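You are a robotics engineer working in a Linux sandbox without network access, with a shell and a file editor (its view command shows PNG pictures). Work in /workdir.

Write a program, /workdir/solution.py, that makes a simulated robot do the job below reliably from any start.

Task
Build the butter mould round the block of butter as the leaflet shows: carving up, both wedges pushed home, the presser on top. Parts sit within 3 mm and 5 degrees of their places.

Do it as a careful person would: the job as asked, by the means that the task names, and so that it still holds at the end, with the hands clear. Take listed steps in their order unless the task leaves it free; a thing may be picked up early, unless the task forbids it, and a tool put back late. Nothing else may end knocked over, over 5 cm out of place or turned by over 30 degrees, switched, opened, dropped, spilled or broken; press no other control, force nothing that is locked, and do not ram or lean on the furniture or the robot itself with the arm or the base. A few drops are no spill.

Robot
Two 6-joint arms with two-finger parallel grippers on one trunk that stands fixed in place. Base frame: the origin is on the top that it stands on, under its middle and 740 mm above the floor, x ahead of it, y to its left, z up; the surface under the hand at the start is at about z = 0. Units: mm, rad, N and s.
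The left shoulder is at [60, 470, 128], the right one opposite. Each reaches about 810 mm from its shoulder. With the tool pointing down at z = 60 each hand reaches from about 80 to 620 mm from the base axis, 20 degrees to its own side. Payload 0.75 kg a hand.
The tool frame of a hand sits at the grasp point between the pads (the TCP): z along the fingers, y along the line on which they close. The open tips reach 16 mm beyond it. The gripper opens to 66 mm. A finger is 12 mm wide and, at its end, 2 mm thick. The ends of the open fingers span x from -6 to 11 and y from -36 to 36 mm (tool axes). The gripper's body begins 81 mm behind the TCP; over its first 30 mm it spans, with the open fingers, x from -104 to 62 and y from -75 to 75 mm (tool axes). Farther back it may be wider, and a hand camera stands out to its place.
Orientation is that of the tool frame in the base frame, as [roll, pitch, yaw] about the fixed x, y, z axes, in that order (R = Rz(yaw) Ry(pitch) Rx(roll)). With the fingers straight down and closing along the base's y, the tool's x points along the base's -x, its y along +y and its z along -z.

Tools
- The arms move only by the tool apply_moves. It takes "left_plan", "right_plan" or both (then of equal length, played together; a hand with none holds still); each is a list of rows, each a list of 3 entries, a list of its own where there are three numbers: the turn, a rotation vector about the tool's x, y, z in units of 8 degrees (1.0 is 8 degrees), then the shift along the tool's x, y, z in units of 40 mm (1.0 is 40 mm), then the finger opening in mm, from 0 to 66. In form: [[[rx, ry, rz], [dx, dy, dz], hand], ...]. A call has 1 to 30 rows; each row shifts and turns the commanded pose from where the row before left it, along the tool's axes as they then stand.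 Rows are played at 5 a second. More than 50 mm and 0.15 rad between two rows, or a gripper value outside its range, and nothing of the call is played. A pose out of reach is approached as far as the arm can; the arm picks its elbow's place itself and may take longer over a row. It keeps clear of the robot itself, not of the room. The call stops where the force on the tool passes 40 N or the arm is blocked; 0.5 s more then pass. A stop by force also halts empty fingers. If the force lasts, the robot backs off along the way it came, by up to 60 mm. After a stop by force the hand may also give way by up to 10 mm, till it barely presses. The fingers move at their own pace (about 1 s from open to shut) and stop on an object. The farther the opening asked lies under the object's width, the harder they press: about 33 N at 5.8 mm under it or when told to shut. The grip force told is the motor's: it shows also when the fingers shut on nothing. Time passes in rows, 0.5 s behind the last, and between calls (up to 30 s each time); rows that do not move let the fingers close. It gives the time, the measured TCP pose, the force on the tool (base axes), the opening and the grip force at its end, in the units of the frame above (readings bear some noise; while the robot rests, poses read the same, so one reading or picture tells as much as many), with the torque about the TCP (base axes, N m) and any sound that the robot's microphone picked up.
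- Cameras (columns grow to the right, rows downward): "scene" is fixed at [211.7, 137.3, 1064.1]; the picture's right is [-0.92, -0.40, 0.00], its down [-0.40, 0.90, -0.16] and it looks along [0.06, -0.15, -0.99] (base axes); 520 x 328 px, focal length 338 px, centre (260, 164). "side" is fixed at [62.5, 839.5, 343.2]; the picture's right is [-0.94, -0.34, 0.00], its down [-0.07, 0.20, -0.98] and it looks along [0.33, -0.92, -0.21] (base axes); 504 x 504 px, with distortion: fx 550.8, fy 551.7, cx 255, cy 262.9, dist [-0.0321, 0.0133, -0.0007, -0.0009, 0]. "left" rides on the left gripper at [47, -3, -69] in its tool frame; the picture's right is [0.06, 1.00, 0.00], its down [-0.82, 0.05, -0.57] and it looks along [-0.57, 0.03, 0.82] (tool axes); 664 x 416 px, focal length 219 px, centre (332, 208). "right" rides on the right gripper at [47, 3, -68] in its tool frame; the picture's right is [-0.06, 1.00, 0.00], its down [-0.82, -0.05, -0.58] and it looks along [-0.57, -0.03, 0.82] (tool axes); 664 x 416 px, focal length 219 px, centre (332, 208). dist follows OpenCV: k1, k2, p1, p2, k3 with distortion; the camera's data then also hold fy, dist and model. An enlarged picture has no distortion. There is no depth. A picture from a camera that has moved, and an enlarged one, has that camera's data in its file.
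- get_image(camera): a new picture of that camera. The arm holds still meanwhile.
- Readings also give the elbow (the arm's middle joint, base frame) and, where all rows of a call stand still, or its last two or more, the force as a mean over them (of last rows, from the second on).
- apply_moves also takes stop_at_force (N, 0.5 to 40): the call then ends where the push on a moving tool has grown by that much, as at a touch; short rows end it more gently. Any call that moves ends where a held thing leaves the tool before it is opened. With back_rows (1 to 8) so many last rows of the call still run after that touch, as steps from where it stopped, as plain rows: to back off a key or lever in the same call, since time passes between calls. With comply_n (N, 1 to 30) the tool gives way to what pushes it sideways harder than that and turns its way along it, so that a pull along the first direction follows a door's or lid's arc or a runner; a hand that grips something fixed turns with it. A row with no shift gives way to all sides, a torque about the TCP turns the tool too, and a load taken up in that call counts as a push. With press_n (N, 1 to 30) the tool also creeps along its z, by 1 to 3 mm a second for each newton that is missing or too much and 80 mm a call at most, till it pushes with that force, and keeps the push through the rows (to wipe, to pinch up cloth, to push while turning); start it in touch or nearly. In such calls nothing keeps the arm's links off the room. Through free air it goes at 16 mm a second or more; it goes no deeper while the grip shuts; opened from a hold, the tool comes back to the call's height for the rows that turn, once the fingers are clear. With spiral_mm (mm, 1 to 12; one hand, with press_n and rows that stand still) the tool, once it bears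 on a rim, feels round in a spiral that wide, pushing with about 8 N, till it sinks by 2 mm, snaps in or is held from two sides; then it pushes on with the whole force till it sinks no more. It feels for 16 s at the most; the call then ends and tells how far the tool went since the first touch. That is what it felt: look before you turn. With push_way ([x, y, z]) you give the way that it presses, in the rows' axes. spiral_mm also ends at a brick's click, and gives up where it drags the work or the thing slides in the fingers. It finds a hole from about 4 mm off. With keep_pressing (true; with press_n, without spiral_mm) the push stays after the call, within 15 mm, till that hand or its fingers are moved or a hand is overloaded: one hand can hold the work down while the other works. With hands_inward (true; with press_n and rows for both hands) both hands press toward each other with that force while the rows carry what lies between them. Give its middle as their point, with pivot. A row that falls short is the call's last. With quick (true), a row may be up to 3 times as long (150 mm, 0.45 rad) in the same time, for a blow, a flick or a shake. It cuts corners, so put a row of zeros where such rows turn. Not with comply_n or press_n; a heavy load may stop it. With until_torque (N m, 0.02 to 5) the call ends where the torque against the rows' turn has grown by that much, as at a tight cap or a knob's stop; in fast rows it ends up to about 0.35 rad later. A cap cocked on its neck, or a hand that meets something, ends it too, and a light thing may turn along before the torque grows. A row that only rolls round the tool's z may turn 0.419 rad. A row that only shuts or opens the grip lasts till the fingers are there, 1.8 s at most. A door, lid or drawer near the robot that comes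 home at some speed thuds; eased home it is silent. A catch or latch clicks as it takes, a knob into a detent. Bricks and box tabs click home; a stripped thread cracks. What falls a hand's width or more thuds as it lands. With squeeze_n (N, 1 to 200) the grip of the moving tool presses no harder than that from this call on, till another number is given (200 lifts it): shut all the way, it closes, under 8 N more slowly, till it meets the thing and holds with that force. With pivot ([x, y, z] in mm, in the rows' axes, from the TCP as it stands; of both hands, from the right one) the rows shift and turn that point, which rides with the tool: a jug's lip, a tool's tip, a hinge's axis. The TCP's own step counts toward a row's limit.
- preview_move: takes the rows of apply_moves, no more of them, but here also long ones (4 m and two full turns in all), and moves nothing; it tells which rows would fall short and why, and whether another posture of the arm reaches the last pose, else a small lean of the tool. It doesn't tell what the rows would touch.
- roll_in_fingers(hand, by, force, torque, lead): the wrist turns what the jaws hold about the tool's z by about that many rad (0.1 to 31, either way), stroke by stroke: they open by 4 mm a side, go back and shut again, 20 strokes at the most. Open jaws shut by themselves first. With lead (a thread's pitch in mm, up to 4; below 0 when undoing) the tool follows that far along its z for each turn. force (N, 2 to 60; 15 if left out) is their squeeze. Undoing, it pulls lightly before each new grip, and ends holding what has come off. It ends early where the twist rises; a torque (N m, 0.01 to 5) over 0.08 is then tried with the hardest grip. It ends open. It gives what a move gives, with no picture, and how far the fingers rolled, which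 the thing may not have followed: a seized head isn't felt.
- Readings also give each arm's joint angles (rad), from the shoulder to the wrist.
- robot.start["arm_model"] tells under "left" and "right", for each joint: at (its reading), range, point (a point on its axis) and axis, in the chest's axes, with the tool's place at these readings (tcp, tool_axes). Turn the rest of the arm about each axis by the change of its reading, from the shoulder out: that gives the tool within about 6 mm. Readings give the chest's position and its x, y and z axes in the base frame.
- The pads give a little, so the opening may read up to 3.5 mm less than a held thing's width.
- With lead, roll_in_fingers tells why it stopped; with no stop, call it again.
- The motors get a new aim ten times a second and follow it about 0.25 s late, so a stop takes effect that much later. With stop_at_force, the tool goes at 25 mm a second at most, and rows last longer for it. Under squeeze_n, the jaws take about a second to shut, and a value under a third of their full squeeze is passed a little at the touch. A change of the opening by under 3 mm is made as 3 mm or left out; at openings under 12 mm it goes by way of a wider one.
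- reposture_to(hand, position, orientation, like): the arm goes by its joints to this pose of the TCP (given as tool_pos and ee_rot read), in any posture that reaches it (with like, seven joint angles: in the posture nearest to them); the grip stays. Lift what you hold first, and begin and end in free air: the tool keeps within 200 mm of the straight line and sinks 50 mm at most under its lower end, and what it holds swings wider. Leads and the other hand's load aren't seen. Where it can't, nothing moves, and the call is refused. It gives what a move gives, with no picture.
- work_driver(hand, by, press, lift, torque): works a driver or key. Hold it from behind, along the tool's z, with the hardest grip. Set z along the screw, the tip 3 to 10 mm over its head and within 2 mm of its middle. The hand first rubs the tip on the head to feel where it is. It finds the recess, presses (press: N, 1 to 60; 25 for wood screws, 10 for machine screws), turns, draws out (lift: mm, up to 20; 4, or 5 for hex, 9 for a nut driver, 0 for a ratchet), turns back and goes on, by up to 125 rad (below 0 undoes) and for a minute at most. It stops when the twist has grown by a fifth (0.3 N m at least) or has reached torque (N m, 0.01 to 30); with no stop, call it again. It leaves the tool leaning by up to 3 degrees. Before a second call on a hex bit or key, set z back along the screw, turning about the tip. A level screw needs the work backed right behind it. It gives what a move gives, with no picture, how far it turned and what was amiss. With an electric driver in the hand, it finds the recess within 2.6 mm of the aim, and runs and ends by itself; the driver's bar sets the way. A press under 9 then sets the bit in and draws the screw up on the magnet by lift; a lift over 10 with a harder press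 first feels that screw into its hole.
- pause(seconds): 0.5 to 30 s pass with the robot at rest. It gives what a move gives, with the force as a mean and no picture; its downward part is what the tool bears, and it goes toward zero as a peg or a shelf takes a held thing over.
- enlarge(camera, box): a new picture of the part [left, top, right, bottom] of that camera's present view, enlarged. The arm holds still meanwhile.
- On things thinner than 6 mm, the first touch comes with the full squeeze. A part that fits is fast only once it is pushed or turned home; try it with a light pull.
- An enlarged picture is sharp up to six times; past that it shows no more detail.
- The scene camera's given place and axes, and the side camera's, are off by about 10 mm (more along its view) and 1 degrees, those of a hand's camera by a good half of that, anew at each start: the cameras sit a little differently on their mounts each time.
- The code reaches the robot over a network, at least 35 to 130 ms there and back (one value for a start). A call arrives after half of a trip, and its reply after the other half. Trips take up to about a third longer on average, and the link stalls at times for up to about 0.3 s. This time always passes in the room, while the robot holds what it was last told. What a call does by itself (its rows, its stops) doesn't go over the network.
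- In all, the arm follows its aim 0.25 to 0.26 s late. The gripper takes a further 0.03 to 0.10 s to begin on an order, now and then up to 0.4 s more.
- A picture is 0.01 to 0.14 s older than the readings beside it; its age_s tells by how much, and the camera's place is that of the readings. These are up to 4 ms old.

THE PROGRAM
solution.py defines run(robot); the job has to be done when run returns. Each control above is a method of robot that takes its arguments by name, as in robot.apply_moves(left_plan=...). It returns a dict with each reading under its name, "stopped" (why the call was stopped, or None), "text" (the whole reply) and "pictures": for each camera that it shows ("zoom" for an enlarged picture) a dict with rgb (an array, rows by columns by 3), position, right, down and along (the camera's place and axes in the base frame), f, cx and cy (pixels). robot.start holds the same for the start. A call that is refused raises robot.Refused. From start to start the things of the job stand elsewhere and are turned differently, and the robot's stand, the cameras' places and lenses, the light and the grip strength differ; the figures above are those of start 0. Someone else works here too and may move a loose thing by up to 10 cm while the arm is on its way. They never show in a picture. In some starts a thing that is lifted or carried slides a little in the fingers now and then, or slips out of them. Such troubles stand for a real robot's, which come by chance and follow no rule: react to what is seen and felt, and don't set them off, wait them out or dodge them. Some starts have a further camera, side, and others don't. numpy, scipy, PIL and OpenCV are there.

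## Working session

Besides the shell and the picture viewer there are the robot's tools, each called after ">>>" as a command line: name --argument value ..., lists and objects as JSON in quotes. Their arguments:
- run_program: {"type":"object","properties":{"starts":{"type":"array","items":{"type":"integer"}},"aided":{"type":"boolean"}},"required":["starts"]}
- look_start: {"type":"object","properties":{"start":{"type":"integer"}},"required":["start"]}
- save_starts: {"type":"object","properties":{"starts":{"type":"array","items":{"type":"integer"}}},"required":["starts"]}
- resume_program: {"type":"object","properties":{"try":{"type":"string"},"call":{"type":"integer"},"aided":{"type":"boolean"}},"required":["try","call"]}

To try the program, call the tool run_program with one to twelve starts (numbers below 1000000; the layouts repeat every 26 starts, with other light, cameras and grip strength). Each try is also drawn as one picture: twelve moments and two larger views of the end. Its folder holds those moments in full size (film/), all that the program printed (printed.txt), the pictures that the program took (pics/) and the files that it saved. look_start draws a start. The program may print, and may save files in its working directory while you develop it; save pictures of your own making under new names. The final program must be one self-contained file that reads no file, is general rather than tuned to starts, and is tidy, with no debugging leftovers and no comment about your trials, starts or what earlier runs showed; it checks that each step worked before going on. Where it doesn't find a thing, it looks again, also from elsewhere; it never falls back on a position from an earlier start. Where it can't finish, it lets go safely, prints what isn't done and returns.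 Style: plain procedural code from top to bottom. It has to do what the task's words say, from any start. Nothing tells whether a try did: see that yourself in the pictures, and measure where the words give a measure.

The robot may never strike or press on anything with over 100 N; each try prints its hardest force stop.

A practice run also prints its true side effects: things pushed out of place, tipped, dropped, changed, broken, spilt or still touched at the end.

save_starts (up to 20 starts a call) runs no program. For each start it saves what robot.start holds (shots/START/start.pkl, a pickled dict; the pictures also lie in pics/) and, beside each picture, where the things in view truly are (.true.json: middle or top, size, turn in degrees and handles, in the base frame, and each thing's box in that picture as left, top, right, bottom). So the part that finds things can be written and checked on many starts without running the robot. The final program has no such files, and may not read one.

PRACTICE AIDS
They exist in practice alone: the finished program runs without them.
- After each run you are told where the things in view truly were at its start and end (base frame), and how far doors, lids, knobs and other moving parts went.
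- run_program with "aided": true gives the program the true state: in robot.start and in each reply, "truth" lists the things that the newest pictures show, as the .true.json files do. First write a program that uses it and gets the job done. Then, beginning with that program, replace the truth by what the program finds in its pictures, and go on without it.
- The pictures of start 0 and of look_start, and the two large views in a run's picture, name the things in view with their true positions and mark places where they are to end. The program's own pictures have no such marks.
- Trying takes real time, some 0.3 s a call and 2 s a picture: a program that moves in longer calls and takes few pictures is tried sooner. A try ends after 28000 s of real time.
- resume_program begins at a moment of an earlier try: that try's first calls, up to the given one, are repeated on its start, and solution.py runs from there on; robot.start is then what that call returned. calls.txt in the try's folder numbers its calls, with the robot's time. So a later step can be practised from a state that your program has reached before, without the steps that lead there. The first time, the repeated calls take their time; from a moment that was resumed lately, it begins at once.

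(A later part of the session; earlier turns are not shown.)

>>> run_program --starts '[234,235,236,237,238,239,241,242,243,244,245,246]' --aided true

```text
start 234: the program ran to its end; ended at 878 s after 608 calls; force stops 0; side effects: none; picture: runs/044_start234/film.png
truly, at the start (base frame, mm): butter mould bed middle [389.0, -16.0, 32.0], turned -59.0 degrees; carved wheat plate middle [198.0, 61.0, 8.0], turned -96.0 degrees; block of cold butter middle [175.0, 280.0, 28.0], turned -65.0 degrees; grooved side board middle [407.0, 301.0, 61.0], turned -89.0 degrees; grooved side board middle [459.0, 302.0, 61.0], turned -89.0 degrees; end board middle [432.0, -210.0, 48.0], turned -5.0 degrees; end board middle [484.0, -214.0, 48.0], turned -5.0 degrees; wedge middle [285.0, -218.0, 57.0], turned -55.0 degrees; tie bar middle [201.0, -389.0, 8.0], turned 84.0 degrees; wedge middle [320.0, -269.0, 57.0], turned -55.0 degrees; tie bar middle [123.0, -236.0, 8.0], turned 18.0 degrees; presser middle [225.0, -98.0, 30.0], turned 84.0 degrees; wedge block middle [303.0, -243.0, 18.0], turned -55.0 degrees; short drying block middle [458.0, -212.0, 12.0], turned -95.0 degrees; long drying block middle [433.0, 302.0, 12.0], turned -89.0 degrees; butter slab middle [208.0, 283.0, 3.0], turned -91.0 degrees
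truly, at the end (base frame, mm): butter mould bed middle [391.0, -16.0, 32.0], turned -58.0 degrees; carved wheat plate middle [390.0, -16.0, 26.0], turned -58.0 degrees; block of cold butter middle [391.0, -16.0, 55.0], turned -58.0 degrees; grooved side board middle [421.0, 2.0, 65.0], turned -58.0 degrees; grooved side board middle [360.0, -35.0, 65.0], turned 122.0 degrees; end board middle [356.0, 39.0, 58.0], turned -59.0 degrees; end board middle [425.0, -72.0, 58.0], turned -58.0 degrees; wedge middle [431.0, 9.0, 67.0], turned -58.0 degrees; tie bar middle [433.0, -85.0, 105.0], turned -58.0 degrees; wedge middle [350.0, -41.0, 67.0], turned 122.0 degrees; tie bar middle [349.0, 51.0, 105.0], turned 121.0 degrees; presser middle [391.0, -16.0, 107.0], turned 122.0 degrees; butter slab middle [208.0, 283.0, 3.0], turned -91.0 degrees; wedge block middle [300.0, -247.0, 18.0], turned -55.0 degrees; long drying block middle [432.0, 302.0, 12.0], turned -89.0 degrees
c608 Done: the mould is built.
real 1081 s, cpu 90 s seated 11 looks 91

start 235: the program ran to its end; ended at 951 s after 609 calls; force stops 0; side effects: none; picture: runs/044_start235/film.png
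truly, at the start (base frame, mm): butter mould bed middle [364.0, 99.0, 32.0], turned 127.0 degrees; carved wheat plate middle [205.0, 294.0, 8.0], turned -8.0 degrees; block of cold butter middle [216.0, 530.0, 28.0], turned -80.0 degrees; grooved side board middle [384.0, 419.0, 61.0], turned -110.0 degrees; grooved side board middle [433.0, 401.0, 61.0], turned -110.0 degrees; end board middle [333.0, -139.0, 48.0], turned 5.0 degrees; end board middle [385.0, -135.0, 48.0], turned 5.0 degrees; wedge middle [476.0, -253.0, 57.0], turned -100.0 degrees; tie bar middle [212.0, -306.0, 8.0], turned 33.0 degrees; wedge middle [465.0, -314.0, 57.0], turned -100.0 degrees; tie bar middle [136.0, -64.0, 8.0], turned 154.0 degrees; presser middle [127.0, 171.0, 30.0], turned -101.0 degrees; short drying block middle [359.0, -137.0, 12.0], turned -85.0 degrees; long drying block middle [409.0, 410.0, 12.0], turned -110.0 degrees; wedge block middle [471.0, -283.0, 18.0], turned -100.0 degrees; leaflet middle [610.0, 28.0, 133.0], turned -87.0 degrees
truly, at the end (base frame, mm): butter mould bed middle [365.0, 99.0, 32.0], turned 127.0 degrees; carved wheat plate middle [365.0, 99.0, 26.0], turned -53.0 degrees; block of cold butter middle [365.0, 100.0, 55.0], turned -53.0 degrees; grooved side board middle [394.0, 120.0, 65.0], turned -53.0 degrees; grooved side board middle [337.0, 77.0, 65.0], turned 127.0 degrees; end board middle [326.0, 151.0, 58.0], turned 127.0 degrees; end board middle [405.0, 46.0, 58.0], turned -53.0 degrees; wedge middle [404.0, 127.0, 67.0], turned -53.0 degrees; tie bar middle [414.0, 34.0, 105.0], turned 127.0 degrees; wedge middle [327.0, 70.0, 67.0], turned -53.0 degrees; tie bar middle [317.0, 162.0, 105.0], turned 127.0 degrees;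 presser middle [366.0, 99.0, 107.0], turned 127.0 degrees; butter slab middle [214.0, 460.0, 3.0], turned -92.0 degrees; long drying block middle [404.0, 411.0, 12.0], turned -111.0 degrees; wedge block middle [469.0, -286.0, 18.0], turned -100.0 degrees
c609 Done: the mould is built.
real 1207 s, cpu 122 s seated 11 looks 93

start 236: the program ran to its end; ended at 1007 s after 654 calls; force stops 0; side effects: none; picture: runs/044_start236/film.png
truly, at the start (base frame, mm): butter mould bed middle [316.0, -48.0, 32.0], turned -88.0 degrees; carved wheat plate middle [126.0, 22.0, 8.0], turned -72.0 degrees; block of cold butter middle [249.0, 391.0, 28.0], turned 46.0 degrees; grooved side board middle [380.0, 234.0, 61.0], turned -93.0 degrees; grooved side board middle [432.0, 231.0, 61.0], turned -93.0 degrees; end board middle [325.0, -252.0, 48.0], turned -9.0 degrees; end board middle [377.0, -260.0, 48.0], turned -9.0 degrees; wedge middle [363.0, -420.0, 57.0], turned -106.0 degrees; tie bar middle [456.0, -358.0, 8.0], turned -28.0 degrees; wedge middle [346.0, -479.0, 57.0], turned -106.0 degrees; tie bar middle [182.0, -379.0, 8.0], turned -178.0 degrees; presser middle [171.0, -216.0, 30.0], turned -95.0 degrees; leaflet middle [579.0, -34.0, 133.0], turned -92.0 degrees; long drying block middle [406.0, 232.0, 12.0], turned -93.0 degrees; short drying block middle [351.0, -256.0, 12.0], turned -99.0 degrees; wedge block middle [354.0, -450.0, 18.0], turned -106.0 degrees
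truly, at the end (base frame, mm): butter mould bed middle [317.0, -48.0, 32.0], turned -87.0 degrees; carved wheat plate middle [317.0, -47.0, 26.0], turned -87.0 degrees; block of cold butter middle [316.0, -49.0, 55.0], turned 93.0 degrees; grooved side board middle [281.0, -49.0, 65.0], turned 93.0 degrees; grooved side board middle [353.0, -45.0, 65.0], turned -88.0 degrees; end board middle [314.0, 18.0, 58.0], turned -87.0 degrees; end board middle [319.0, -112.0, 58.0], turned 93.0 degrees; wedge middle [364.0, -45.0, 67.0], turned -88.0 degrees; tie bar middle [313.0, 33.0, 105.0], turned -88.0 degrees; wedge middle [269.0, -49.0, 67.0], turned 93.0 degrees; tie bar middle [320.0, -128.0, 105.0], turned 93.0 degrees; presser middle [318.0, -48.0, 107.0], turned 93.0 degrees; wedge block middle [354.0, -450.0, 18.0], turned -107.0 degrees; butter slab middle [268.0, 354.0, 3.0], turned -82.0 degrees; short drying block middle [350.0, -256.0, 12.0], turned -99.0 degrees; long drying block middle [404.0, 233.0, 12.0], turned -93.0 degrees
c379 Trouble: the wedge does not sit right
c654 Done: the mould is built.
real 1226 s, cpu 123 s seated 11 looks 96

start 237: the program ran to its end; ended at 1018 s after 665 calls; force stops 0; side effects: none; picture: runs/044_start237/film.png
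truly, at the start (base frame, mm): butter mould bed middle [394.0, -76.0, 32.0], turned 172.0 degrees; carved wheat plate middle [143.0, -14.0, 8.0], turned 118.0 degrees; block of cold butter middle [182.0, 284.0, 28.0], turned -130.0 degrees; grooved side board middle [416.0, 227.0, 61.0], turned -63.0 degrees; grooved side board middle [463.0, 251.0, 61.0], turned -63.0 degrees; end board middle [329.0, -229.0, 48.0], turned -18.0 degrees; end board middle [378.0, -245.0, 48.0], turned -18.0 degrees; wedge middle [480.0, -391.0, 57.0], turned -105.0 degrees; tie bar middle [192.0, -206.0, 8.0], turned 150.0 degrees; wedge middle [463.0, -451.0, 57.0], turned -105.0 degrees; tie bar middle [189.0, -341.0, 8.0], turned -83.0 degrees; presser middle [336.0, -454.0, 30.0], turned 168.0 degrees; long drying block middle [439.0, 239.0, 12.0], turned -63.0 degrees; wedge block middle [471.0, -421.0, 18.0], turned -105.0 degrees; short drying block middle [353.0, -237.0, 12.0], turned -108.0 degrees; butter slab middle [211.0, 287.0, 3.0], turned -108.0 degrees
truly, at the end (base frame, mm): butter mould bed middle [394.0, -76.0, 32.0], turned 172.0 degrees; carved wheat plate middle [394.0, -75.0, 26.0], turned -8.0 degrees; block of cold butter middle [395.0, -76.0, 55.0], turned -8.0 degrees; grooved side board middle [389.0, -111.0, 65.0], turned 172.0 degrees; grooved side board middle [399.0, -40.0, 65.0], turned -8.0 degrees; end board middle [458.0, -85.0, 58.0], turned 172.0 degrees; end board middle [329.0, -66.0, 58.0], turned 172.0 degrees; wedge middle [386.0, -123.0, 67.0], turned -8.0 degrees; tie bar middle [314.0, -63.0, 105.0], turned 171.0 degrees; wedge middle [402.0, -28.0, 67.0], turned -8.0 degrees; tie bar middle [473.0, -88.0, 105.0], turned 172.0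 degrees; presser middle [394.0, -75.0, 107.0], turned 172.0 degrees; butter slab middle [211.0, 287.0, 3.0], turned -108.0 degrees; wedge block middle [467.0, -422.0, 18.0], turned -106.0 degrees; short drying block middle [351.0, -238.0, 12.0], turned -108.0 degrees
c665 Done: the mould is built.
real 1275 s, cpu 124 s seated 11 looks 103

start 238: the program ran to its end; ended at 911 s after 563 calls; force stops 0; side effects: none; picture: runs/044_start238/film.png
truly, at the start (base frame, mm): butter mould bed middle [220.0, -32.0, 32.0], turned -172.0 degrees; carved wheat plate middle [224.0, 122.0, 8.0], turned 175.0 degrees; block of cold butter middle [252.0, 345.0, 28.0], turned -174.0 degrees; grooved side board middle [389.0, 289.0, 61.0], turned -101.0 degrees; grooved side board middle [440.0, 279.0, 61.0], turned -101.0 degrees; end board middle [284.0, -243.0, 48.0], turned 3.0 degrees; end board middle [336.0, -240.0, 48.0], turned 3.0 degrees; wedge middle [443.0, -268.0, 57.0], turned -62.0 degrees; tie bar middle [348.0, -400.0, 8.0], turned 172.0 degrees; wedge middle [472.0, -322.0, 57.0], turned -62.0 degrees; tie bar middle [226.0, -372.0, 8.0], turned 57.0 degrees; presser middle [446.0, -91.0, 30.0], turned 40.0 degrees; short drying block middle [310.0, -241.0, 12.0], turned -87.0 degrees; long drying block middle [415.0, 284.0, 12.0], turned -101.0 degrees; leaflet middle [656.0, -25.0, 133.0], turned -89.0 degrees; wedge block middle [458.0, -295.0, 18.0], turned -62.0 degrees
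truly, at the end (base frame, mm): butter mould bed middle [220.0, -34.0, 32.0], turned -172.0 degrees; carved wheat plate middle [221.0, -34.0, 26.0], turned 8.0 degrees; block of cold butter middle [220.0, -34.0, 55.0], turned 8.0 degrees; grooved side board middle [225.0, -69.0, 65.0], turned -172.0 degrees; grooved side board middle [216.0, 1.0, 65.0], turned 8.0 degrees; end board middle [285.0, -25.0, 58.0], turned -172.0 degrees; end board middle [156.0, -43.0, 58.0], turned -172.0 degrees; wedge middle [227.0, -82.0, 67.0], turned -172.0 degrees; tie bar middle [141.0, -44.0, 105.0], turned 8.0 degrees; wedge middle [214.0, 14.0, 67.0], turned -172.0 degrees; tie bar middle [300.0, -23.0, 105.0], turned 8.0 degrees; presser middle [220.0, -33.0, 107.0], turned 8.0 degrees; butter slab middle [283.0, 326.0, 3.0], turned -84.0 degrees; short drying block middle [309.0, -242.0, 12.0], turned -87.0 degrees; long drying block middle [414.0, 285.0, 12.0], turned -101.0 degrees; wedge block middle [456.0, -296.0, 18.0], turned -63.0 degrees
c563 Done: the mould is built.
real 1126 s, cpu 125 s seated 11 looks 88

start 239: the program ran to its end; ended at 1142 s after 723 calls; force stops 0; side effects: none; picture: runs/044_start239/film.png
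truly, at the start (base frame, mm): butter mould bed middle [257.0, 56.0, 32.0], turned -78.0 degrees; carved wheat plate middle [240.0, 285.0, 8.0], turned 49.0 degrees; block of cold butter middle [226.0, 490.0, 28.0], turned -132.0 degrees; grooved side board middle [409.0, 255.0, 61.0], turned -79.0 degrees; grooved side board middle [460.0, 264.0, 61.0], turned -79.0 degrees; end board middle [378.0, -137.0, 48.0], turned 10.0 degrees; end board middle [429.0, -128.0, 48.0], turned 10.0 degrees; wedge middle [401.0, -235.0, 57.0], turned -88.0 degrees; tie bar middle [573.0, -169.0, 8.0], turned -88.0 degrees; wedge middle [403.0, -297.0, 57.0], turned -88.0 degrees; tie bar middle [149.0, -132.0, 8.0], turned -17.0 degrees; presser middle [283.0, -308.0, 30.0], turned 97.0 degrees; long drying block middle [434.0, 259.0, 12.0], turned -79.0 degrees; wedge block middle [402.0, -266.0, 18.0], turned -88.0 degrees; leaflet middle [615.0, 161.0, 133.0], turned -90.0 degrees; short drying block middle [403.0, -132.0, 12.0], turned -80.0 degrees
truly, at the end (base frame, mm): butter mould bed middle [257.0, 55.0, 32.0], turned -79.0 degrees; carved wheat plate middle [257.0, 55.0, 26.0], turned 102.0 degrees; block of cold butter middle [257.0, 55.0, 55.0], turned 101.0 degrees; grooved side board middle [222.0, 47.0, 65.0], turned 101.0 degrees; grooved side board middle [292.0, 62.0, 65.0], turned -79.0 degrees; end board middle [244.0, 119.0, 58.0], turned 102.0 degrees; end board middle [270.0, -9.0, 58.0], turned -78.0 degrees; wedge middle [210.0, 46.0, 67.0], turned -79.0 degrees; tie bar middle [272.0, -25.0, 105.0], turned -78.0 degrees; wedge middle [304.0, 64.0, 67.0], turned -79.0 degrees; tie bar middle [241.0, 134.0, 105.0], turned -78.0 degrees; presser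 middle [257.0, 55.0, 107.0], turned -79.0 degrees; butter slab middle [271.0, 470.0, 3.0], turned -100.0 degrees; wedge block middle [400.0, -267.0, 18.0], turned -89.0 degrees; long drying block middle [432.0, 260.0, 12.0], turned -79.0 degrees
c112 Trouble: the butter does not sit right
c500 Trouble: the wedge does not sit right
c723 Done: the mould is built.
real 1464 s, cpu 180 s seated 11 looks 110

start 241: the program ran to its end; ended at 871 s after 591 calls; force stops 0; side effects: none; picture: runs/044_start241/film.png
truly, at the start (base frame, mm): butter mould bed middle [365.0, -117.0, 32.0], turned 142.0 degrees; carved wheat plate middle [135.0, 73.0, 8.0], turned 28.0 degrees; block of cold butter middle [188.0, 318.0, 28.0], turned 58.0 degrees; grooved side board middle [376.0, 234.0, 61.0], turned -107.0 degrees; grooved side board middle [426.0, 219.0, 61.0], turned -107.0 degrees; end board middle [426.0, -329.0, 48.0], turned 15.0 degrees; end board middle [476.0, -316.0, 48.0], turned 15.0 degrees; wedge middle [420.0, -436.0, 57.0], turned -75.0 degrees; tie bar middle [185.0, -267.0, 8.0], turned 140.0 degrees; wedge middle [435.0, -496.0, 57.0], turned -75.0 degrees; tie bar middle [494.0, -596.0, 8.0], turned 108.0 degrees; presser middle [216.0, -537.0, 30.0], turned 47.0 degrees; wedge block middle [427.0, -466.0, 18.0], turned -75.0 degrees; short drying block middle [451.0, -323.0, 12.0], turned -75.0 degrees; long drying block middle [401.0, 226.0, 12.0], turned -107.0 degrees; butter slab middle [232.0, 302.0, 3.0], turned -113.0 degrees
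truly, at the end (base frame, mm): butter mould bed middle [366.0, -117.0, 32.0], turned 142.0 degrees; carved wheat plate middle [367.0, -117.0, 26.0], turned -38.0 degrees; block of cold butter middle [366.0, -117.0, 55.0], turned -38.0 degrees; grooved side board middle [344.0, -146.0, 65.0], turned 142.0 degrees; grooved side board middle [388.0, -89.0, 65.0], turned -38.0 degrees; end board middle [315.0, -77.0, 58.0], turned -38.0 degrees; end board middle [418.0, -157.0, 58.0], turned -38.0 degrees; wedge middle [396.0, -80.0, 67.0], turned -38.0 degrees; tie bar middle [430.0, -166.0, 105.0], turned 142.0 degrees; wedge middle [337.0, -155.0, 67.0], turned -38.0 degrees; tie bar middle [303.0, -69.0, 105.0], turned 142.0 degrees; presser middle [367.0, -117.0, 107.0], turned 142.0 degrees; butter slab middle [232.0, 302.0, 3.0], turned -113.0 degrees; wedge block middle [425.0, -466.0, 18.0], turned -75.0 degrees; short drying block middle [449.0, -323.0, 12.0], turned -75.0 degrees; long drying block middle [400.0, 227.0, 12.0], turned -107.0 degrees
c591 Done: the mould is built.
real 1084 s, cpu 106 s seated 11 looks 91

start 242: the program ran to its end; ended at 1136 s after 690 calls; force stops 0; side effects: none; picture: runs/044_start242/film.png
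truly, at the start (base frame, mm): butter mould bed middle [352.0, 12.0, 32.0], turned 90.0 degrees; carved wheat plate middle [280.0, 217.0, 8.0], turned -79.0 degrees; block of cold butter middle [297.0, 485.0, 28.0], turned -42.0 degrees; grooved side board middle [389.0, 265.0, 61.0], turned -79.0 degrees; grooved side board middle [440.0, 275.0, 61.0], turned -79.0 degrees; end board middle [351.0, -170.0, 48.0], turned -3.0 degrees; end board middle [403.0, -172.0, 48.0], turned -3.0 degrees; wedge middle [348.0, -342.0, 57.0], turned -123.0 degrees; tie bar middle [199.0, 72.0, 8.0], turned -25.0 degrees; wedge middle [315.0, -394.0, 57.0], turned -123.0 degrees; tie bar middle [464.0, -241.0, 8.0], turned -17.0 degrees; presser middle [117.0, -103.0, 30.0], turned 30.0 degrees; short drying block middle [377.0, -171.0, 12.0], turned -93.0 degrees; wedge block middle [332.0, -368.0, 18.0], turned -123.0 degrees; long drying block middle [414.0, 270.0, 12.0], turned -79.0 degrees; leaflet middle [647.0, -84.0, 133.0], turned -88.0 degrees
truly, at the end (base frame, mm): butter mould bed middle [352.0, 13.0, 32.0], turned 90.0 degrees; carved wheat plate middle [353.0, 12.0, 26.0], turned 90.0 degrees; block of cold butter middle [352.0, 12.0, 55.0], turned -90.0 degrees; grooved side board middle [317.0, 13.0, 65.0], turned 90.0 degrees; grooved side board middle [388.0, 12.0, 65.0], turned -90.0 degrees; end board middle [353.0, -53.0, 58.0], turned -90.0 degrees; end board middle [353.0, 78.0, 58.0], turned 90.0 degrees; wedge middle [400.0, 13.0, 67.0], turned -90.0 degrees; tie bar middle [352.0, 93.0, 105.0], turned 90.0 degrees; wedge middle [305.0, 13.0, 67.0], turned -90.0 degrees; tie bar middle [352.0, -67.0, 105.0], turned -90.0 degrees; presser middle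 [351.0, 13.0, 107.0], turned -90.0 degrees; butter slab middle [262.0, 451.0, 3.0], turned -118.0 degrees; wedge block middle [329.0, -369.0, 18.0], turned -122.0 degrees; long drying block middle [413.0, 271.0, 12.0], turned -79.0 degrees
c551   SOUND 551 thud
c551   STOP 551 stopped in row 8 (left hand): the held thing left the tool; the commanded pose is now the measured one | t: 916.4 left_
c551 Trouble: the tie bar slipped out of the left hand
c690 Done: the mould is built.
real 1403 s, cpu 169 s seated 11 looks 97

start 243: the program ran to its end; ended at 878 s after 578 calls; force stops 0; side effects: none; picture: runs/044_start243/film.png
truly, at the start (base frame, mm): butter mould bed middle [387.0, -50.0, 32.0], turned -1.0 degrees; carved wheat plate middle [150.0, 98.0, 8.0], turned -144.0 degrees; block of cold butter middle [208.0, 402.0, 26.0], turned 101.0 degrees; grooved side board middle [415.0, 191.0, 61.0], turned -98.0 degrees; grooved side board middle [466.0, 184.0, 61.0], turned -98.0 degrees; end board middle [497.0, -188.0, 48.0], turned -26.0 degrees; end board middle [544.0, -210.0, 48.0], turned -26.0 degrees; wedge middle [436.0, -326.0, 57.0], turned -91.0 degrees; tie bar middle [102.0, -298.0, 8.0], turned 88.0 degrees; wedge middle [435.0, -388.0, 57.0], turned -91.0 degrees; tie bar middle [258.0, -204.0, 8.0], turned 154.0 degrees; presser middle [348.0, -205.0, 30.0], turned -78.0 degrees; wedge block middle [436.0, -357.0, 18.0], turned -91.0 degrees; long drying block middle [440.0, 188.0, 12.0], turned -98.0 degrees; leaflet middle [616.0, 107.0, 133.0], turned -91.0 degrees; butter slab middle [167.0, 309.0, 3.0], turned -96.0 degrees
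truly, at the end (base frame, mm): butter mould bed middle [387.0, -50.0, 32.0], turned 0.0 degrees; carved wheat plate middle [387.0, -50.0, 26.0], turned 0.0 degrees; block of cold butter middle [387.0, -50.0, 55.0], turned -1.0 degrees; grooved side board middle [386.0, -86.0, 65.0], turned 180.0 degrees; grooved side board middle [387.0, -15.0, 65.0], turned 0.0 degrees; end board middle [452.0, -51.0, 58.0], turned -1.0 degrees; end board middle [322.0, -50.0, 58.0], turned 0.0 degrees; wedge middle [388.0, -2.0, 67.0], turned 0.0 degrees; tie bar middle [306.0, -50.0, 105.0], turned 0.0 degrees; wedge middle [388.0, -98.0, 67.0], turned 180.0 degrees; tie bar middle [466.0, -51.0, 105.0], turned 180.0 degrees; presser middle [387.0, -51.0, 107.0], turned 0.0 degrees; butter slab middle [167.0, 309.0, 3.0], turned -96.0 degrees; wedge block middle [434.0, -357.0, 18.0], turned -91.0 degrees
c578 Done: the mould is built.
real 1122 s, cpu 113 s seated 11 looks 89

start 244: the program ran to its end; ended at 1070 s after 717 calls; force stops 0; side effects: none; picture: runs/044_start244/film.png
truly, at the start (base frame, mm): butter mould bed middle [269.0, 44.0, 32.0], turned -7.0 degrees; carved wheat plate middle [263.0, 202.0, 8.0], turned -21.0 degrees; block of cold butter middle [237.0, 425.0, 28.0], turned -87.0 degrees; grooved side board middle [427.0, 263.0, 61.0], turned -83.0 degrees; grooved side board middle [478.0, 269.0, 61.0], turned -83.0 degrees; end board middle [441.0, -111.0, 48.0], turned -23.0 degrees; end board middle [489.0, -131.0, 48.0], turned -23.0 degrees; wedge middle [341.0, -217.0, 57.0], turned -93.0 degrees; tie bar middle [103.0, -186.0, 8.0], turned -67.0 degrees; wedge middle [338.0, -279.0, 57.0], turned -93.0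 degrees; tie bar middle [191.0, -335.0, 8.0], turned -92.0 degrees; presser middle [231.0, -86.0, 30.0], turned 9.0 degrees; wedge block middle [339.0, -248.0, 18.0], turned -93.0 degrees; long drying block middle [452.0, 266.0, 12.0], turned -83.0 degrees; short drying block middle [465.0, -121.0, 12.0], turned -113.0 degrees; leaflet middle [644.0, 39.0, 133.0], turned -88.0 degrees
truly, at the end (base frame, mm): butter mould bed middle [268.0, 46.0, 32.0], turned -7.0 degrees; carved wheat plate middle [268.0, 46.0, 26.0], turned 173.0 degrees; block of cold butter middle [268.0, 46.0, 55.0], turned -7.0 degrees; grooved side board middle [263.0, 10.0, 65.0], turned 173.0 degrees; grooved side board middle [271.0, 81.0, 65.0], turned -7.0 degrees; end board middle [332.0, 38.0, 58.0], turned -7.0 degrees; end board middle [203.0, 54.0, 58.0], turned -7.0 degrees; wedge middle [274.0, 93.0, 67.0], turned -7.0 degrees; tie bar middle [188.0, 56.0, 105.0], turned 173.0 degrees; wedge middle [262.0, -2.0, 67.0], turned -7.0 degrees; tie bar middle [347.0, 37.0, 105.0], turned 174.0 degrees; presser middle [266.0, 45.0, 107.0], turned -7.0 degrees; butter slab middle [271.0, 417.0, 3.0], turned -68.0 degrees; wedge block middle [337.0, -250.0, 18.0], turned -94.0 degrees
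c42   SOUND 42 thud
c42   STOP 42 stopped in row 20 (left hand): the held thing left the tool; the commanded pose is now the measured one | t: 54.6 left_t
c42 Trouble: the plate slipped out of the left hand
c231   STOP 231 stopped in row 6 (left hand): the held thing left the tool; the commanded pose is now the measured one | t: 339.7 left_
c231 Trouble: the side board slipped out of the left hand
c527 Trouble: the wedge is not where it was
c717 Done: the mould is built.
real 1335 s, cpu 141 s seated 11 looks 96

start 245: the program ran to its end; ended at 998 s after 629 calls; force stops 0; side effects: none; picture: runs/044_start245/film.png
truly, at the start (base frame, mm): butter mould bed middle [294.0, 84.0, 32.0], turned 56.0 degrees; carved wheat plate middle [281.0, 315.0, 8.0], turned -147.0 degrees; block of cold butter middle [231.0, 438.0, 28.0], turned 175.0 degrees; grooved side board middle [397.0, 393.0, 61.0], turned -95.0 degrees; grooved side board middle [449.0, 388.0, 61.0], turned -95.0 degrees; end board middle [327.0, -107.0, 48.0], turned -28.0 degrees; end board middle [373.0, -132.0, 48.0], turned -28.0 degrees; wedge middle [303.0, -286.0, 57.0], turned -73.0 degrees; tie bar middle [200.0, -412.0, 8.0], turned 154.0 degrees; wedge middle [322.0, -345.0, 57.0], turned -73.0 degrees; tie bar middle [395.0, -325.0, 8.0], turned 11.0 degrees; presser middle [113.0, -233.0, 30.0], turned 118.0 degrees; wedge block middle [313.0, -315.0, 18.0], turned -73.0 degrees; short drying block middle [350.0, -120.0, 12.0], turned -118.0 degrees; leaflet middle [632.0, 44.0, 133.0], turned -99.0 degrees; long drying block middle [423.0, 390.0, 12.0], turned -95.0 degrees
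truly, at the end (base frame, mm): butter mould bed middle [293.0, 86.0, 32.0], turned 56.0 degrees; carved wheat plate middle [294.0, 86.0, 26.0], turned -124.0 degrees; block of cold butter middle [295.0, 87.0, 55.0], turned -124.0 degrees; grooved side board middle [323.0, 66.0, 65.0], turned -124.0 degrees; grooved side board middle [264.0, 107.0, 65.0], turned 56.0 degrees; end board middle [330.0, 140.0, 58.0], turned 56.0 degrees; end board middle [257.0, 32.0, 58.0], turned 56.0 degrees; wedge middle [333.0, 58.0, 67.0], turned 56.0 degrees; tie bar middle [249.0, 20.0, 105.0], turned 56.0 degrees; wedge middle [253.0, 112.0, 67.0], turned 56.0 degrees; tie bar middle [339.0, 153.0, 105.0], turned -124.0 degrees; presser middle [293.0, 88.0, 107.0], turned 56.0 degrees; butter slab middle [261.0, 478.0, 3.0], turned -63.0 degrees; wedge block middle [313.0, -316.0, 18.0], turned -73.0 degrees; long drying block middle [420.0, 391.0, 12.0], turned -96.0 degrees
c629 Done: the mould is built.
real 1319 s, cpu 161 s seated 11 looks 103

start 246: the program ran to its end; ended at 940 s after 621 calls; force stops 0; side effects: none; picture: runs/044_start246/film.png
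truly, at the start (base frame, mm): butter mould bed middle [392.0, 65.0, 32.0], turned 158.0 degrees; carved wheat plate middle [163.0, 267.0, 8.0], turned -145.0 degrees; block of cold butter middle [251.0, 543.0, 27.0], turned 106.0 degrees; grooved side board middle [428.0, 356.0, 61.0], turned -89.0 degrees; grooved side board middle [480.0, 357.0, 61.0], turned -89.0 degrees; end board middle [425.0, -125.0, 48.0], turned -7.0 degrees; end board middle [476.0, -131.0, 48.0], turned -7.0 degrees; wedge middle [484.0, -250.0, 57.0], turned -56.0 degrees; tie bar middle [183.0, 5.0, 8.0], turned -159.0 degrees; wedge middle [519.0, -302.0, 57.0], turned -56.0 degrees; tie bar middle [104.0, -233.0, 8.0], turned -19.0 degrees; presser middle [290.0, -136.0, 30.0], turned -150.0 degrees; short drying block middle [451.0, -128.0, 12.0], turned -97.0 degrees; long drying block middle [454.0, 357.0, 12.0], turned -89.0 degrees; wedge block middle [501.0, -276.0, 18.0], turned -56.0 degrees; leaflet middle [653.0, 86.0, 133.0], turned -92.0 degrees
truly, at the end (base frame, mm): butter mould bed middle [393.0, 65.0, 32.0], turned 159.0 degrees; carved wheat plate middle [394.0, 65.0, 26.0], turned -21.0 degrees; block of cold butter middle [394.0, 66.0, 55.0], turned 158.0 degrees; grooved side board middle [380.0, 31.0, 65.0], turned 159.0 degrees; grooved side board middle [406.0, 98.0, 65.0], turned -21.0 degrees; end board middle [454.0, 41.0, 58.0], turned -21.0 degrees; end board middle [332.0, 89.0, 58.0], turned -21.0 degrees; wedge middle [410.0, 110.0, 67.0], turned 159.0 degrees; tie bar middle [319.0, 93.0, 105.0], turned -21.0 degrees; wedge middle [375.0, 20.0, 67.0], turned -21.0 degrees; tie bar middle [468.0, 35.0, 105.0], turned 158.0 degrees; presser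 middle [394.0, 65.0, 107.0], turned 159.0 degrees; butter slab middle [291.0, 453.0, 3.0], turned -87.0 degrees; long drying block middle [453.0, 357.0, 12.0], turned -89.0 degrees
c621 Done: the mould is built.
real 1144 s, cpu 103 s seated 11 looks 98
```

```bash
cd /workdir; ls; wc -l src/*; cat build.sh; cp -r src bak/src_044
```

```text
__pycache__
b0.jpg
b2.jpg
b3.jpg
b4.jpg
b5.jpg
bak
build.sh
dev
m.png
m1.png
mkall.sh
mont.py
pics
res.sh
runs
shots
solution.py
src
start0
   120 src/10_base.py
   189 src/20_shapes.py
   208 src/30_vision.py
   346 src/40_motion.py
   199 src/50_look.py
   374 src/60_survey.py
   286 src/70_plan.py
   398 src/80_work.py
  2120 total
#!/bin/bash
# usage: build.sh [extra files appended]
cd /workdir; cat src/*.py "$@" > solution.py; python3 -m py_compile solution.py && wc -l solution.py
```

```bash
cd /workdir; cat src/80_work*
```

```text
# ---------------------------------------------------------------- the work

def travel_to(hand, tool):
    q = reach(hand, tool)
    if q is None:
        raise Trouble(f'the {hand} hand cannot reach that far')
    travel(hand, q)


def settle(hand):
    drive(hand, [ARM[hand]['aim']] * 2)


def let_go(hand, room=4):
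    """Open the jaws a little and draw the hand back."""
    ARM[hand]['load'] = None
    set_fingers(hand, opening_for(ARM[hand]['grasp'], room), squeeze_n=200)
    settle(hand)
    push_to(hand, backed(world(hand), 30), 6)


def close_in(hand, part, grasp):
    """Bring the open jaws round a part, looking as they come."""
    points = thing_points(part, world(part))[None]
    under = [name for name in ('bed', 'long rack', 'short rack', 'wedge rack')
             if part in FALLEN and base_of(part) == part and distance_to(thing_boxes([name]), points)[0] < 20]
    for doubt, distance in ((25, 22), (4, 7), (4, 0)):
        if not look([hand], part, doubt, *under[:1]):
            raise Trouble(f'the {kind(part)} is not where it was')
        goal = backed(world(part) @ grasp['pose'], distance)
        go_to(hand, goal)
        if apart(world(hand), goal)[0] > 4.5:
            raise Trouble(f'the {hand} hand cannot get to the {kind(part)}')


def take_hold(hand, part, grasp):
    """Bring the hand to a part and shut the jaws on it. If that fails, the hand draws back."""
    arm, opening = ARM[hand], opening_for(grasp, grasp.get('room', 11))
    set_fingers(hand, opening)
    travel_to(hand, backed(world(part) @ grasp['pose'], 55))
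    arm['grasp'], outside = grasp, world(hand)
    try:
        close_in(hand, part, grasp)
        set_fingers(hand, 0, squeeze_n=PARTS[kind(part)]['squeeze'])
        settle(hand)
        if not holds(hand):
            raise Trouble(f'the {hand} hand did not get hold of the {kind(part)}')
    except Trouble:
        TRIED.append((hand, part, grasp['pose']))
        set_fingers(hand, opening, squeeze_n=200)
        push_to(hand, backed(world(hand), max((inv(outside) @ world(hand))[2, 3], 0)))
        if base_of(part) not in HANDS and (part in FALLEN or sum(part in each[:2] for each in TRIED) > 1):
            lose(part)
        raise
    miss = to_steps(inv(PAD) @ inv(world(hand)) @ world(part) @ grasp['pose'] @ PAD)
    hold_at(hand, part, world(hand) @ PAD @ from_steps(miss * (1, 0, 1, 0.5, 1, 0)) @ inv(grasp['pose'] @ PAD))
    arm.update(load=part, mishaps=0)


def pick_up(hand, part, grasp):
    park(OTHER[hand])
    NODES[part]['origin'] = world(part)
    take_hold(hand, part, grasp)
    push_to(hand, shift(z=grasp['lift']) @ aimed(hand), 5)
    if grasp['rough']:
        settle(hand)
        see_hang(hand)


def hand_over(taker, part, grasp, meeting):
    giver = OTHER[taker]
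    park(taker)
    travel_to(giver, meeting @ inv(in_hand(giver)))
    if ARM[giver]['grasp']['rough']:
        see_hang(giver)
    take_hold(taker, part, grasp)
    let_go(giver)
    park(giver)


def misfit(part, place):
    """How far the corners of a part's foot are from a place on the bed: sideways and upward, at most."""
    foot = foot_of(part)
    error = carry(inv(world('bed')) @ world(part), foot) - carry(place, foot)
    return norm(error[:, :2], axis=1).max(), abs(error[:, 2]).max()


def over_seat(seat, height):
    """The place so high over a seat. Above the boards it follows the way that they lean."""
    boards = [name for name in SEATED if kind(name) == 'side board']
    sway = np.zeros(3)
    if len(boards) == 2 and seat[2, 3] + height > 90:
        sway = np.mean([((NODES[name]['pose'] - NODES[name]['home']) @ (0, 0, 85, 1))[:3] for name in boards], 0)
    return shift(*sway[:2]) @ seat @ shift(z=height)


def tool_for(hand, place):
    return world('bed') @ place @ inv(in_hand(hand))


def watch(hands, part, doubt=0):
    if not look(hands, part, doubt, 'bed'):
        raise Trouble(f'the {kind(part)} and the mould do not look as expected')


def line_up(hand, hands, part, seat, height):
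    slack = PARTS[kind(part)]['slack']
    for _ in range(5):
        go_to(hand, tool_for(hand, over_seat(seat, height)), 6, 0.8 * slack)
        watch(hands, part)
        sideways, upward = misfit(part, over_seat(seat, height))
        if sideways < slack and upward < 2.5:
            return


def lower(hand, goal, lag=5):
    """Let the load down to a goal in short stages, keeping it in line. Returns False where it lags by so many mm."""
    for stage in between(aimed(hand), goal, 8, 1):
        for _ in range(3):
            stopped = push_to(hand, stage, 3)
            points, miss = miss_of(hand, stage)
            if stopped or miss[:, 2].mean() > lag:
                return False
            if norm(miss[:, :2], axis=1).max() < 1.6 or not allow_for(hand, points, miss * (1, 1, 0)):
                break
    return True


def wiggle(hand, goal, size):
    """Feel round the line to a goal with a light push, so that a part that rests on a rim finds its way in."""
    grasp, path = inv(in_hand(hand)), []
    centre = shift(z=world(hand)[2, 3] - goal[2, 3] - 4) @ goal @ in_hand(hand)
    for angle in np.linspace(0, 4 * np.pi, 20):
        radius = size * np.sin(angle / 4) ** 0.5
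        path.append(reach(hand, centre @ shift(radius * np.cos(angle), radius * np.sin(angle))
                          @ rot_z(0.006 * radius * np.sin(1.5 * angle)) @ grasp))
    drive(hand, [q for q in path if q is not None])


def work_down(hand, part, goal):
    """Lower a part to a goal. Where it rests on a rim or sticks, wiggle it for as long as that gets it further."""
    heights = []
    while not lower(hand, goal, 5 if len(heights) < 2 else 9):
        if heights and world(hand)[2, 3] > heights[-1] - 3:
            return False
        heights.append(world(hand)[2, 3])
        wiggle(hand, goal, 2 if kind(part) == 'side board' else 3.5)
    return True


def lift_out(hand):
    """Draw a hand's load straight up out of the mould, as far as the arm reaches."""
    part = ARM[hand]['load']
    place, how = inv(world('bed')) @ world(part), PARTS[kind(part)]
    rise = how['seats'][0][2, 3] + how['hover'] - place[2, 3]
    if norm(place[:2, 3]) < 130 and rise > 0:
        path = (reach(hand, tool) for tool in between(world(hand), shift(z=rise) @ world(hand), 5, 1))
        drive(hand, list(itertools.takewhile(lambda q: q is not None, path)))


def sits(part, seat, slack=2.5):
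    """Whether a part is down on its seat. The mould guides all parts but the butter, which may be off by the slack."""
    rise = carry(inv(world('bed') @ seat) @ world(part), foot_of(part))[:, 2]
    sideways, upward = {'butter': (slack, 2.3), 'wedge': (9, 3.3)}.get(kind(part), (5, 2.3))
    return misfit(part, seat)[0] < sideways and -5 < rise.min() and rise.max() < upward


def push_home(hand, hands, wedge):
    """Push a wedge down firmly: the arm gives like a spring, with about a newton for each millimetre."""
    push_to(hand, shift(z=-16) @ aimed(hand), 2.5)
    settle(hand)
    push_to(hand, world(hand), 3)
    watch(hands, wedge)


def butter_towards(seat):
    """How far the butter has strayed from the middle of the bed towards a side board's seat."""
    return (inv(world('bed')) @ world('butter'))[1, 3] * np.sign(seat[1, 3])


def nudge_butter(hand, hands, board, seat):
    """Where the butter has strayed towards a side board, lean that board against it till it is back in the middle."""
    upright = aimed(hand)
    for lean in (0.035, 0.05, 0.065, 0.08):
        if butter_towards(seat) > 1.3:
            push_to(hand, tool_for(hand, seat @ shift(z=3) @ rot_x(lean) @ shift(z=-5)), 2)
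            watch(hands, board)
    push_to(hand, upright, 2)


def leave_in(hand, hands, part, seat):
    """Finish a part that is down on its seat, ease off the push, let go and see that it stays."""
    if kind(part) == 'wedge':
        push_home(hand, hands, part)
    if kind(part) == 'side board':
        nudge_butter(hand, hands, part, seat)
    if aimed(hand)[2, 3] < world(hand)[2, 3] - 1.5:
        push_to(hand, shift(z=-1) @ world(hand), 3)
    attach(part, 'bed')
    NODES[part]['home'] = seat
    let_go(hand)
    watch(hands, part)
    if not sits(part, seat):
        raise Trouble(f'the {kind(part)} does not sit right')
    SEATED[part] = seat


def post_lookout(hand, part, seat):
    """Send the other hand to where it sees a held part and its seat, and look. Returns the hands that watch."""
    lookout, hands = plan_lookout(hand, part, seat, in_hand(hand)), [hand]
    if lookout is not None:
        set_fingers(OTHER[hand], 66)
        travel(OTHER[hand], lookout)
        hands.append(OTHER[hand])
    watch(hands, part, 25)
    return hands


def set_in(hand, part, seat):
    """Carry the part to the mould and lower it into its seat while the other hand watches."""
    how = PARTS[kind(part)]
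    travel_to(hand, tool_for(hand, over_seat(seat, how['hover'])))
    hands = post_lookout(hand, part, seat)
    jaws = carry(tool_for(hand, seat), jaw_points(ARM[hand]['gap']))
    if distance_to(thing_boxes(things('bed')), jaws[None])[0] < -0.5:
        raise Trouble(f'the {kind(part)} is so held that the fingers would not fit into the mould')
    for again in range(5):
        for upper, under in zip(how['entry'], [*how['entry'][1:], -how['press']]):
            if again and under > misfit(part, seat)[1] + 2:
                continue
            line_up(hand, hands, part, seat, upper)
            if not work_down(hand, part, tool_for(hand, over_seat(seat, under))):
                break
        watch(hands, part)
        if sits(part, seat, 1.2 + 0.25 * again):
            leave_in(hand, hands, part, seat)
            return
        push_to(hand, shift(z=3) @ world(hand), 3)
    raise Trouble(f'the {kind(part)} does not go into its place')


def best_taking(part):
    """The free hand and the grasp with which a part is taken most easily."""
    choices = [(hand, grasp) for hand in HANDS if not ARM[hand]['load'] for grasp in takings(hand, part)]
    return min(choices, key=lambda choice: choice[1]['cost'], default=(None, None))


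def centre_butter():
    """If one side board has pushed the butter aside, take hold of the other one to push it back."""
    board = max(('side board 1', 'side board 2'), key=lambda name: butter_towards(SEATED[name]))
    if butter_towards(SEATED[board]) > 2:
        hand, grasp = best_taking(board)
        if hand:
            seat = SEATED.pop(board)
            park(OTHER[hand])
            take_hold(hand, board, grasp)
            leave_in(hand, post_lookout(hand, board, seat), board, seat)


def put_down(hand):
    """Set a hand's load down on a free spot of the table, as upright as it will go, so that it topples that way."""
    lift_out(hand)
    part, grasp, boxes = ARM[hand]['load'], ARM[hand]['grasp'], surroundings(hand)
    axes = world(part)[:3, :3]
    up = axes[:, 2] * (np.sign(axes[2, 2]) if part == 'butter' else 1)
    righting, best = Rotation.align_vectors([(0, 0, 1)], [up])[0].as_rotvec(), (-1.5, None)
    for share in (0,) if by_pin(hand) else (1, 0.8, 0.6, 0):
        tilt = from_steps(np.r_[0, 0, 0, share * righting]) @ frame(axes)
        lowest = thing_points(part, tilt)[:, 2].min()
        for x, y, turn in itertools.product(range(140, 540, 50), range(-400, 401, 50), np.radians(range(0, 360, 45))):
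            pose = shift(x, y, -lowest) @ rot_z(turn) @ tilt
            cost = -min(distance_to(boxes, thing_points(part, pose)[None])[0], 70) / 10
            if cost < best[0]:
                tool, opening = pose @ inv(in_hand(hand)), opening_for(grasp, 11)
                if carry(tool, jaw_points(opening))[:, 2].min() > 1:
                    cost += strain(hand, [tool, backed(tool, 30), shift(z=50) @ tool], opening, boxes)
                    best = min(best, (cost, tool), key=lambda pair: pair[0])
        if best[1] is not None:
            travel_to(hand, shift(z=50) @ best[1])
            break
    lower(hand, shift(z=-3 - corners_of([part])[:, 2].min()) @ world(hand))
    attach(part, None)
    FALLEN.add(part)
    let_go(hand, 11)
    if share < 1:
        lose(part)


def take_aside(part):
    """Take a part from where it is and set it down on a free spot."""
    if base_of(part) not in HANDS:
        hand, grasp = best_taking(part)
        if not hand:
            lose(part)
            raise Trouble(f'neither hand can take the {kind(part)}')
        pick_up(hand, part, grasp)
    put_down(base_of(part))


def clear_mould():
    """Take the side boards off the mould again, so that the butter can be set anew."""
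    for board in sorted(('side board 1', 'side board 2'), key=lambda name: -middle_of(name)[2]):
        if base_of(board) in HANDS or base_of(board) != 'long rack' and apart(world(board), world('bed'))[0] < 110:
            SEATED.pop(board, None)
            take_aside(board)


def bring(sort):
    """Bring one more part of this kind to its seat, or at least into a better position for that."""
    if sort == 'butter':
        clear_mould()
    parts = [name for name in NODES if kind(name) == sort and name not in SEATED]
    first = [name for name in parts if base_of(name) in HANDS + ('bed',)] or FALLEN.intersection(parts) or parts
    stuck = any(arm['load'] and arm['mishaps'] > 2 for arm in ARM.values())
    plan = not stuck and plan_carry(first, free_seats(sort))
    if not plan:
        take_aside(min(first))
        return
    hand, part = plan['hand'], plan['part']
    if base_of(part) not in HANDS:
        grasp = plan.get('giving', plan['grasp'])
        pick_up(OTHER[hand] if 'giving' in plan else hand, part, grasp)
        if grasp['rough']:
            return
    if 'giving' in plan:
        hand_over(hand, part, plan['grasp'], plan['meeting'])
    if plan['seat'] is not None:
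        set_in(hand, part, plan['seat'])
    if sort == 'side board' and not free_seats(sort):
        centre_butter()


def butter_has_shifted():
    """Have the free hands look whether the butter still sits where it was set."""
    hands = []
    for hand in HANDS:
        postures = [] if ARM[hand]['load'] else list(lookouts(hand, middle_of('butter'), surroundings(hand)))
        if postures:
            travel(hand, min(postures, key=lambda q: norm(q - PARKED)))
            hands.append(hand)
    return (hands and look(hands, 'bed', 25)
            and not (look(hands, 'butter', 0) and misfit('butter', SEATED['butter'])[0] < 3))


def recover(sort):
    """After trouble: draw the hands back, and look at the table again."""
    for hand in HANDS:
        if ARM[hand]['load']:
            lift_out(hand)
            if ARM[hand]['grasp']['rough']:
                see_hang(hand)
            ARM[hand]['mishaps'] += 1
        elif ARM[hand]['opening'] == 0:
            set_fingers(hand, opening_for(ARM[hand]['grasp'], 7), squeeze_n=200)
            push_to(hand, shift(z=40) @ aimed(hand))
    if 'slab' not in NODES:
        put('slab', None, NOWHERE)
    survey(['bed'] + [base_of(name) for name in NODES if kind(name) == sort])
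    if sort == 'side board' and butter_has_shifted():
        del SEATED['butter']


def steps_left():
    return [sort for sort in PARTS if free_seats(sort)]


def works(action, *arguments):
    """Do something and tell whether it worked."""
    try:
        action(*arguments)
    except (Trouble, ValueError, LINK['robot'].Refused) as trouble:
        print('Trouble:', trouble)
        return False
    return True


def build(fine):
    """Go through the leaflet's steps; a step that goes wrong is looked at and begun again."""
    rounds = []
    while steps_left() and rounds.count(steps_left()[0]) < 14:
        rounds.append(steps_left()[0])
        fine = (fine and not LOST or works(recover, steps_left()[0])) and works(bring, steps_left()[0])


def run(robot):
    wake(robot)
    for name, contents in STOCK.items():
        put(name, None, NOWHERE)
        for part, pose in contents.items():
            put(part, name, pose)
    build(works(survey, [name for name in STOCK if name != 'leaflet'], True))
    for hand in HANDS:
        if ARM[hand]['load']:
            works(put_down, hand)
        works(park, hand)
    print('Not done: ' + ', '.join(steps_left()) if steps_left() else 'Done: the mould is built.')
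```

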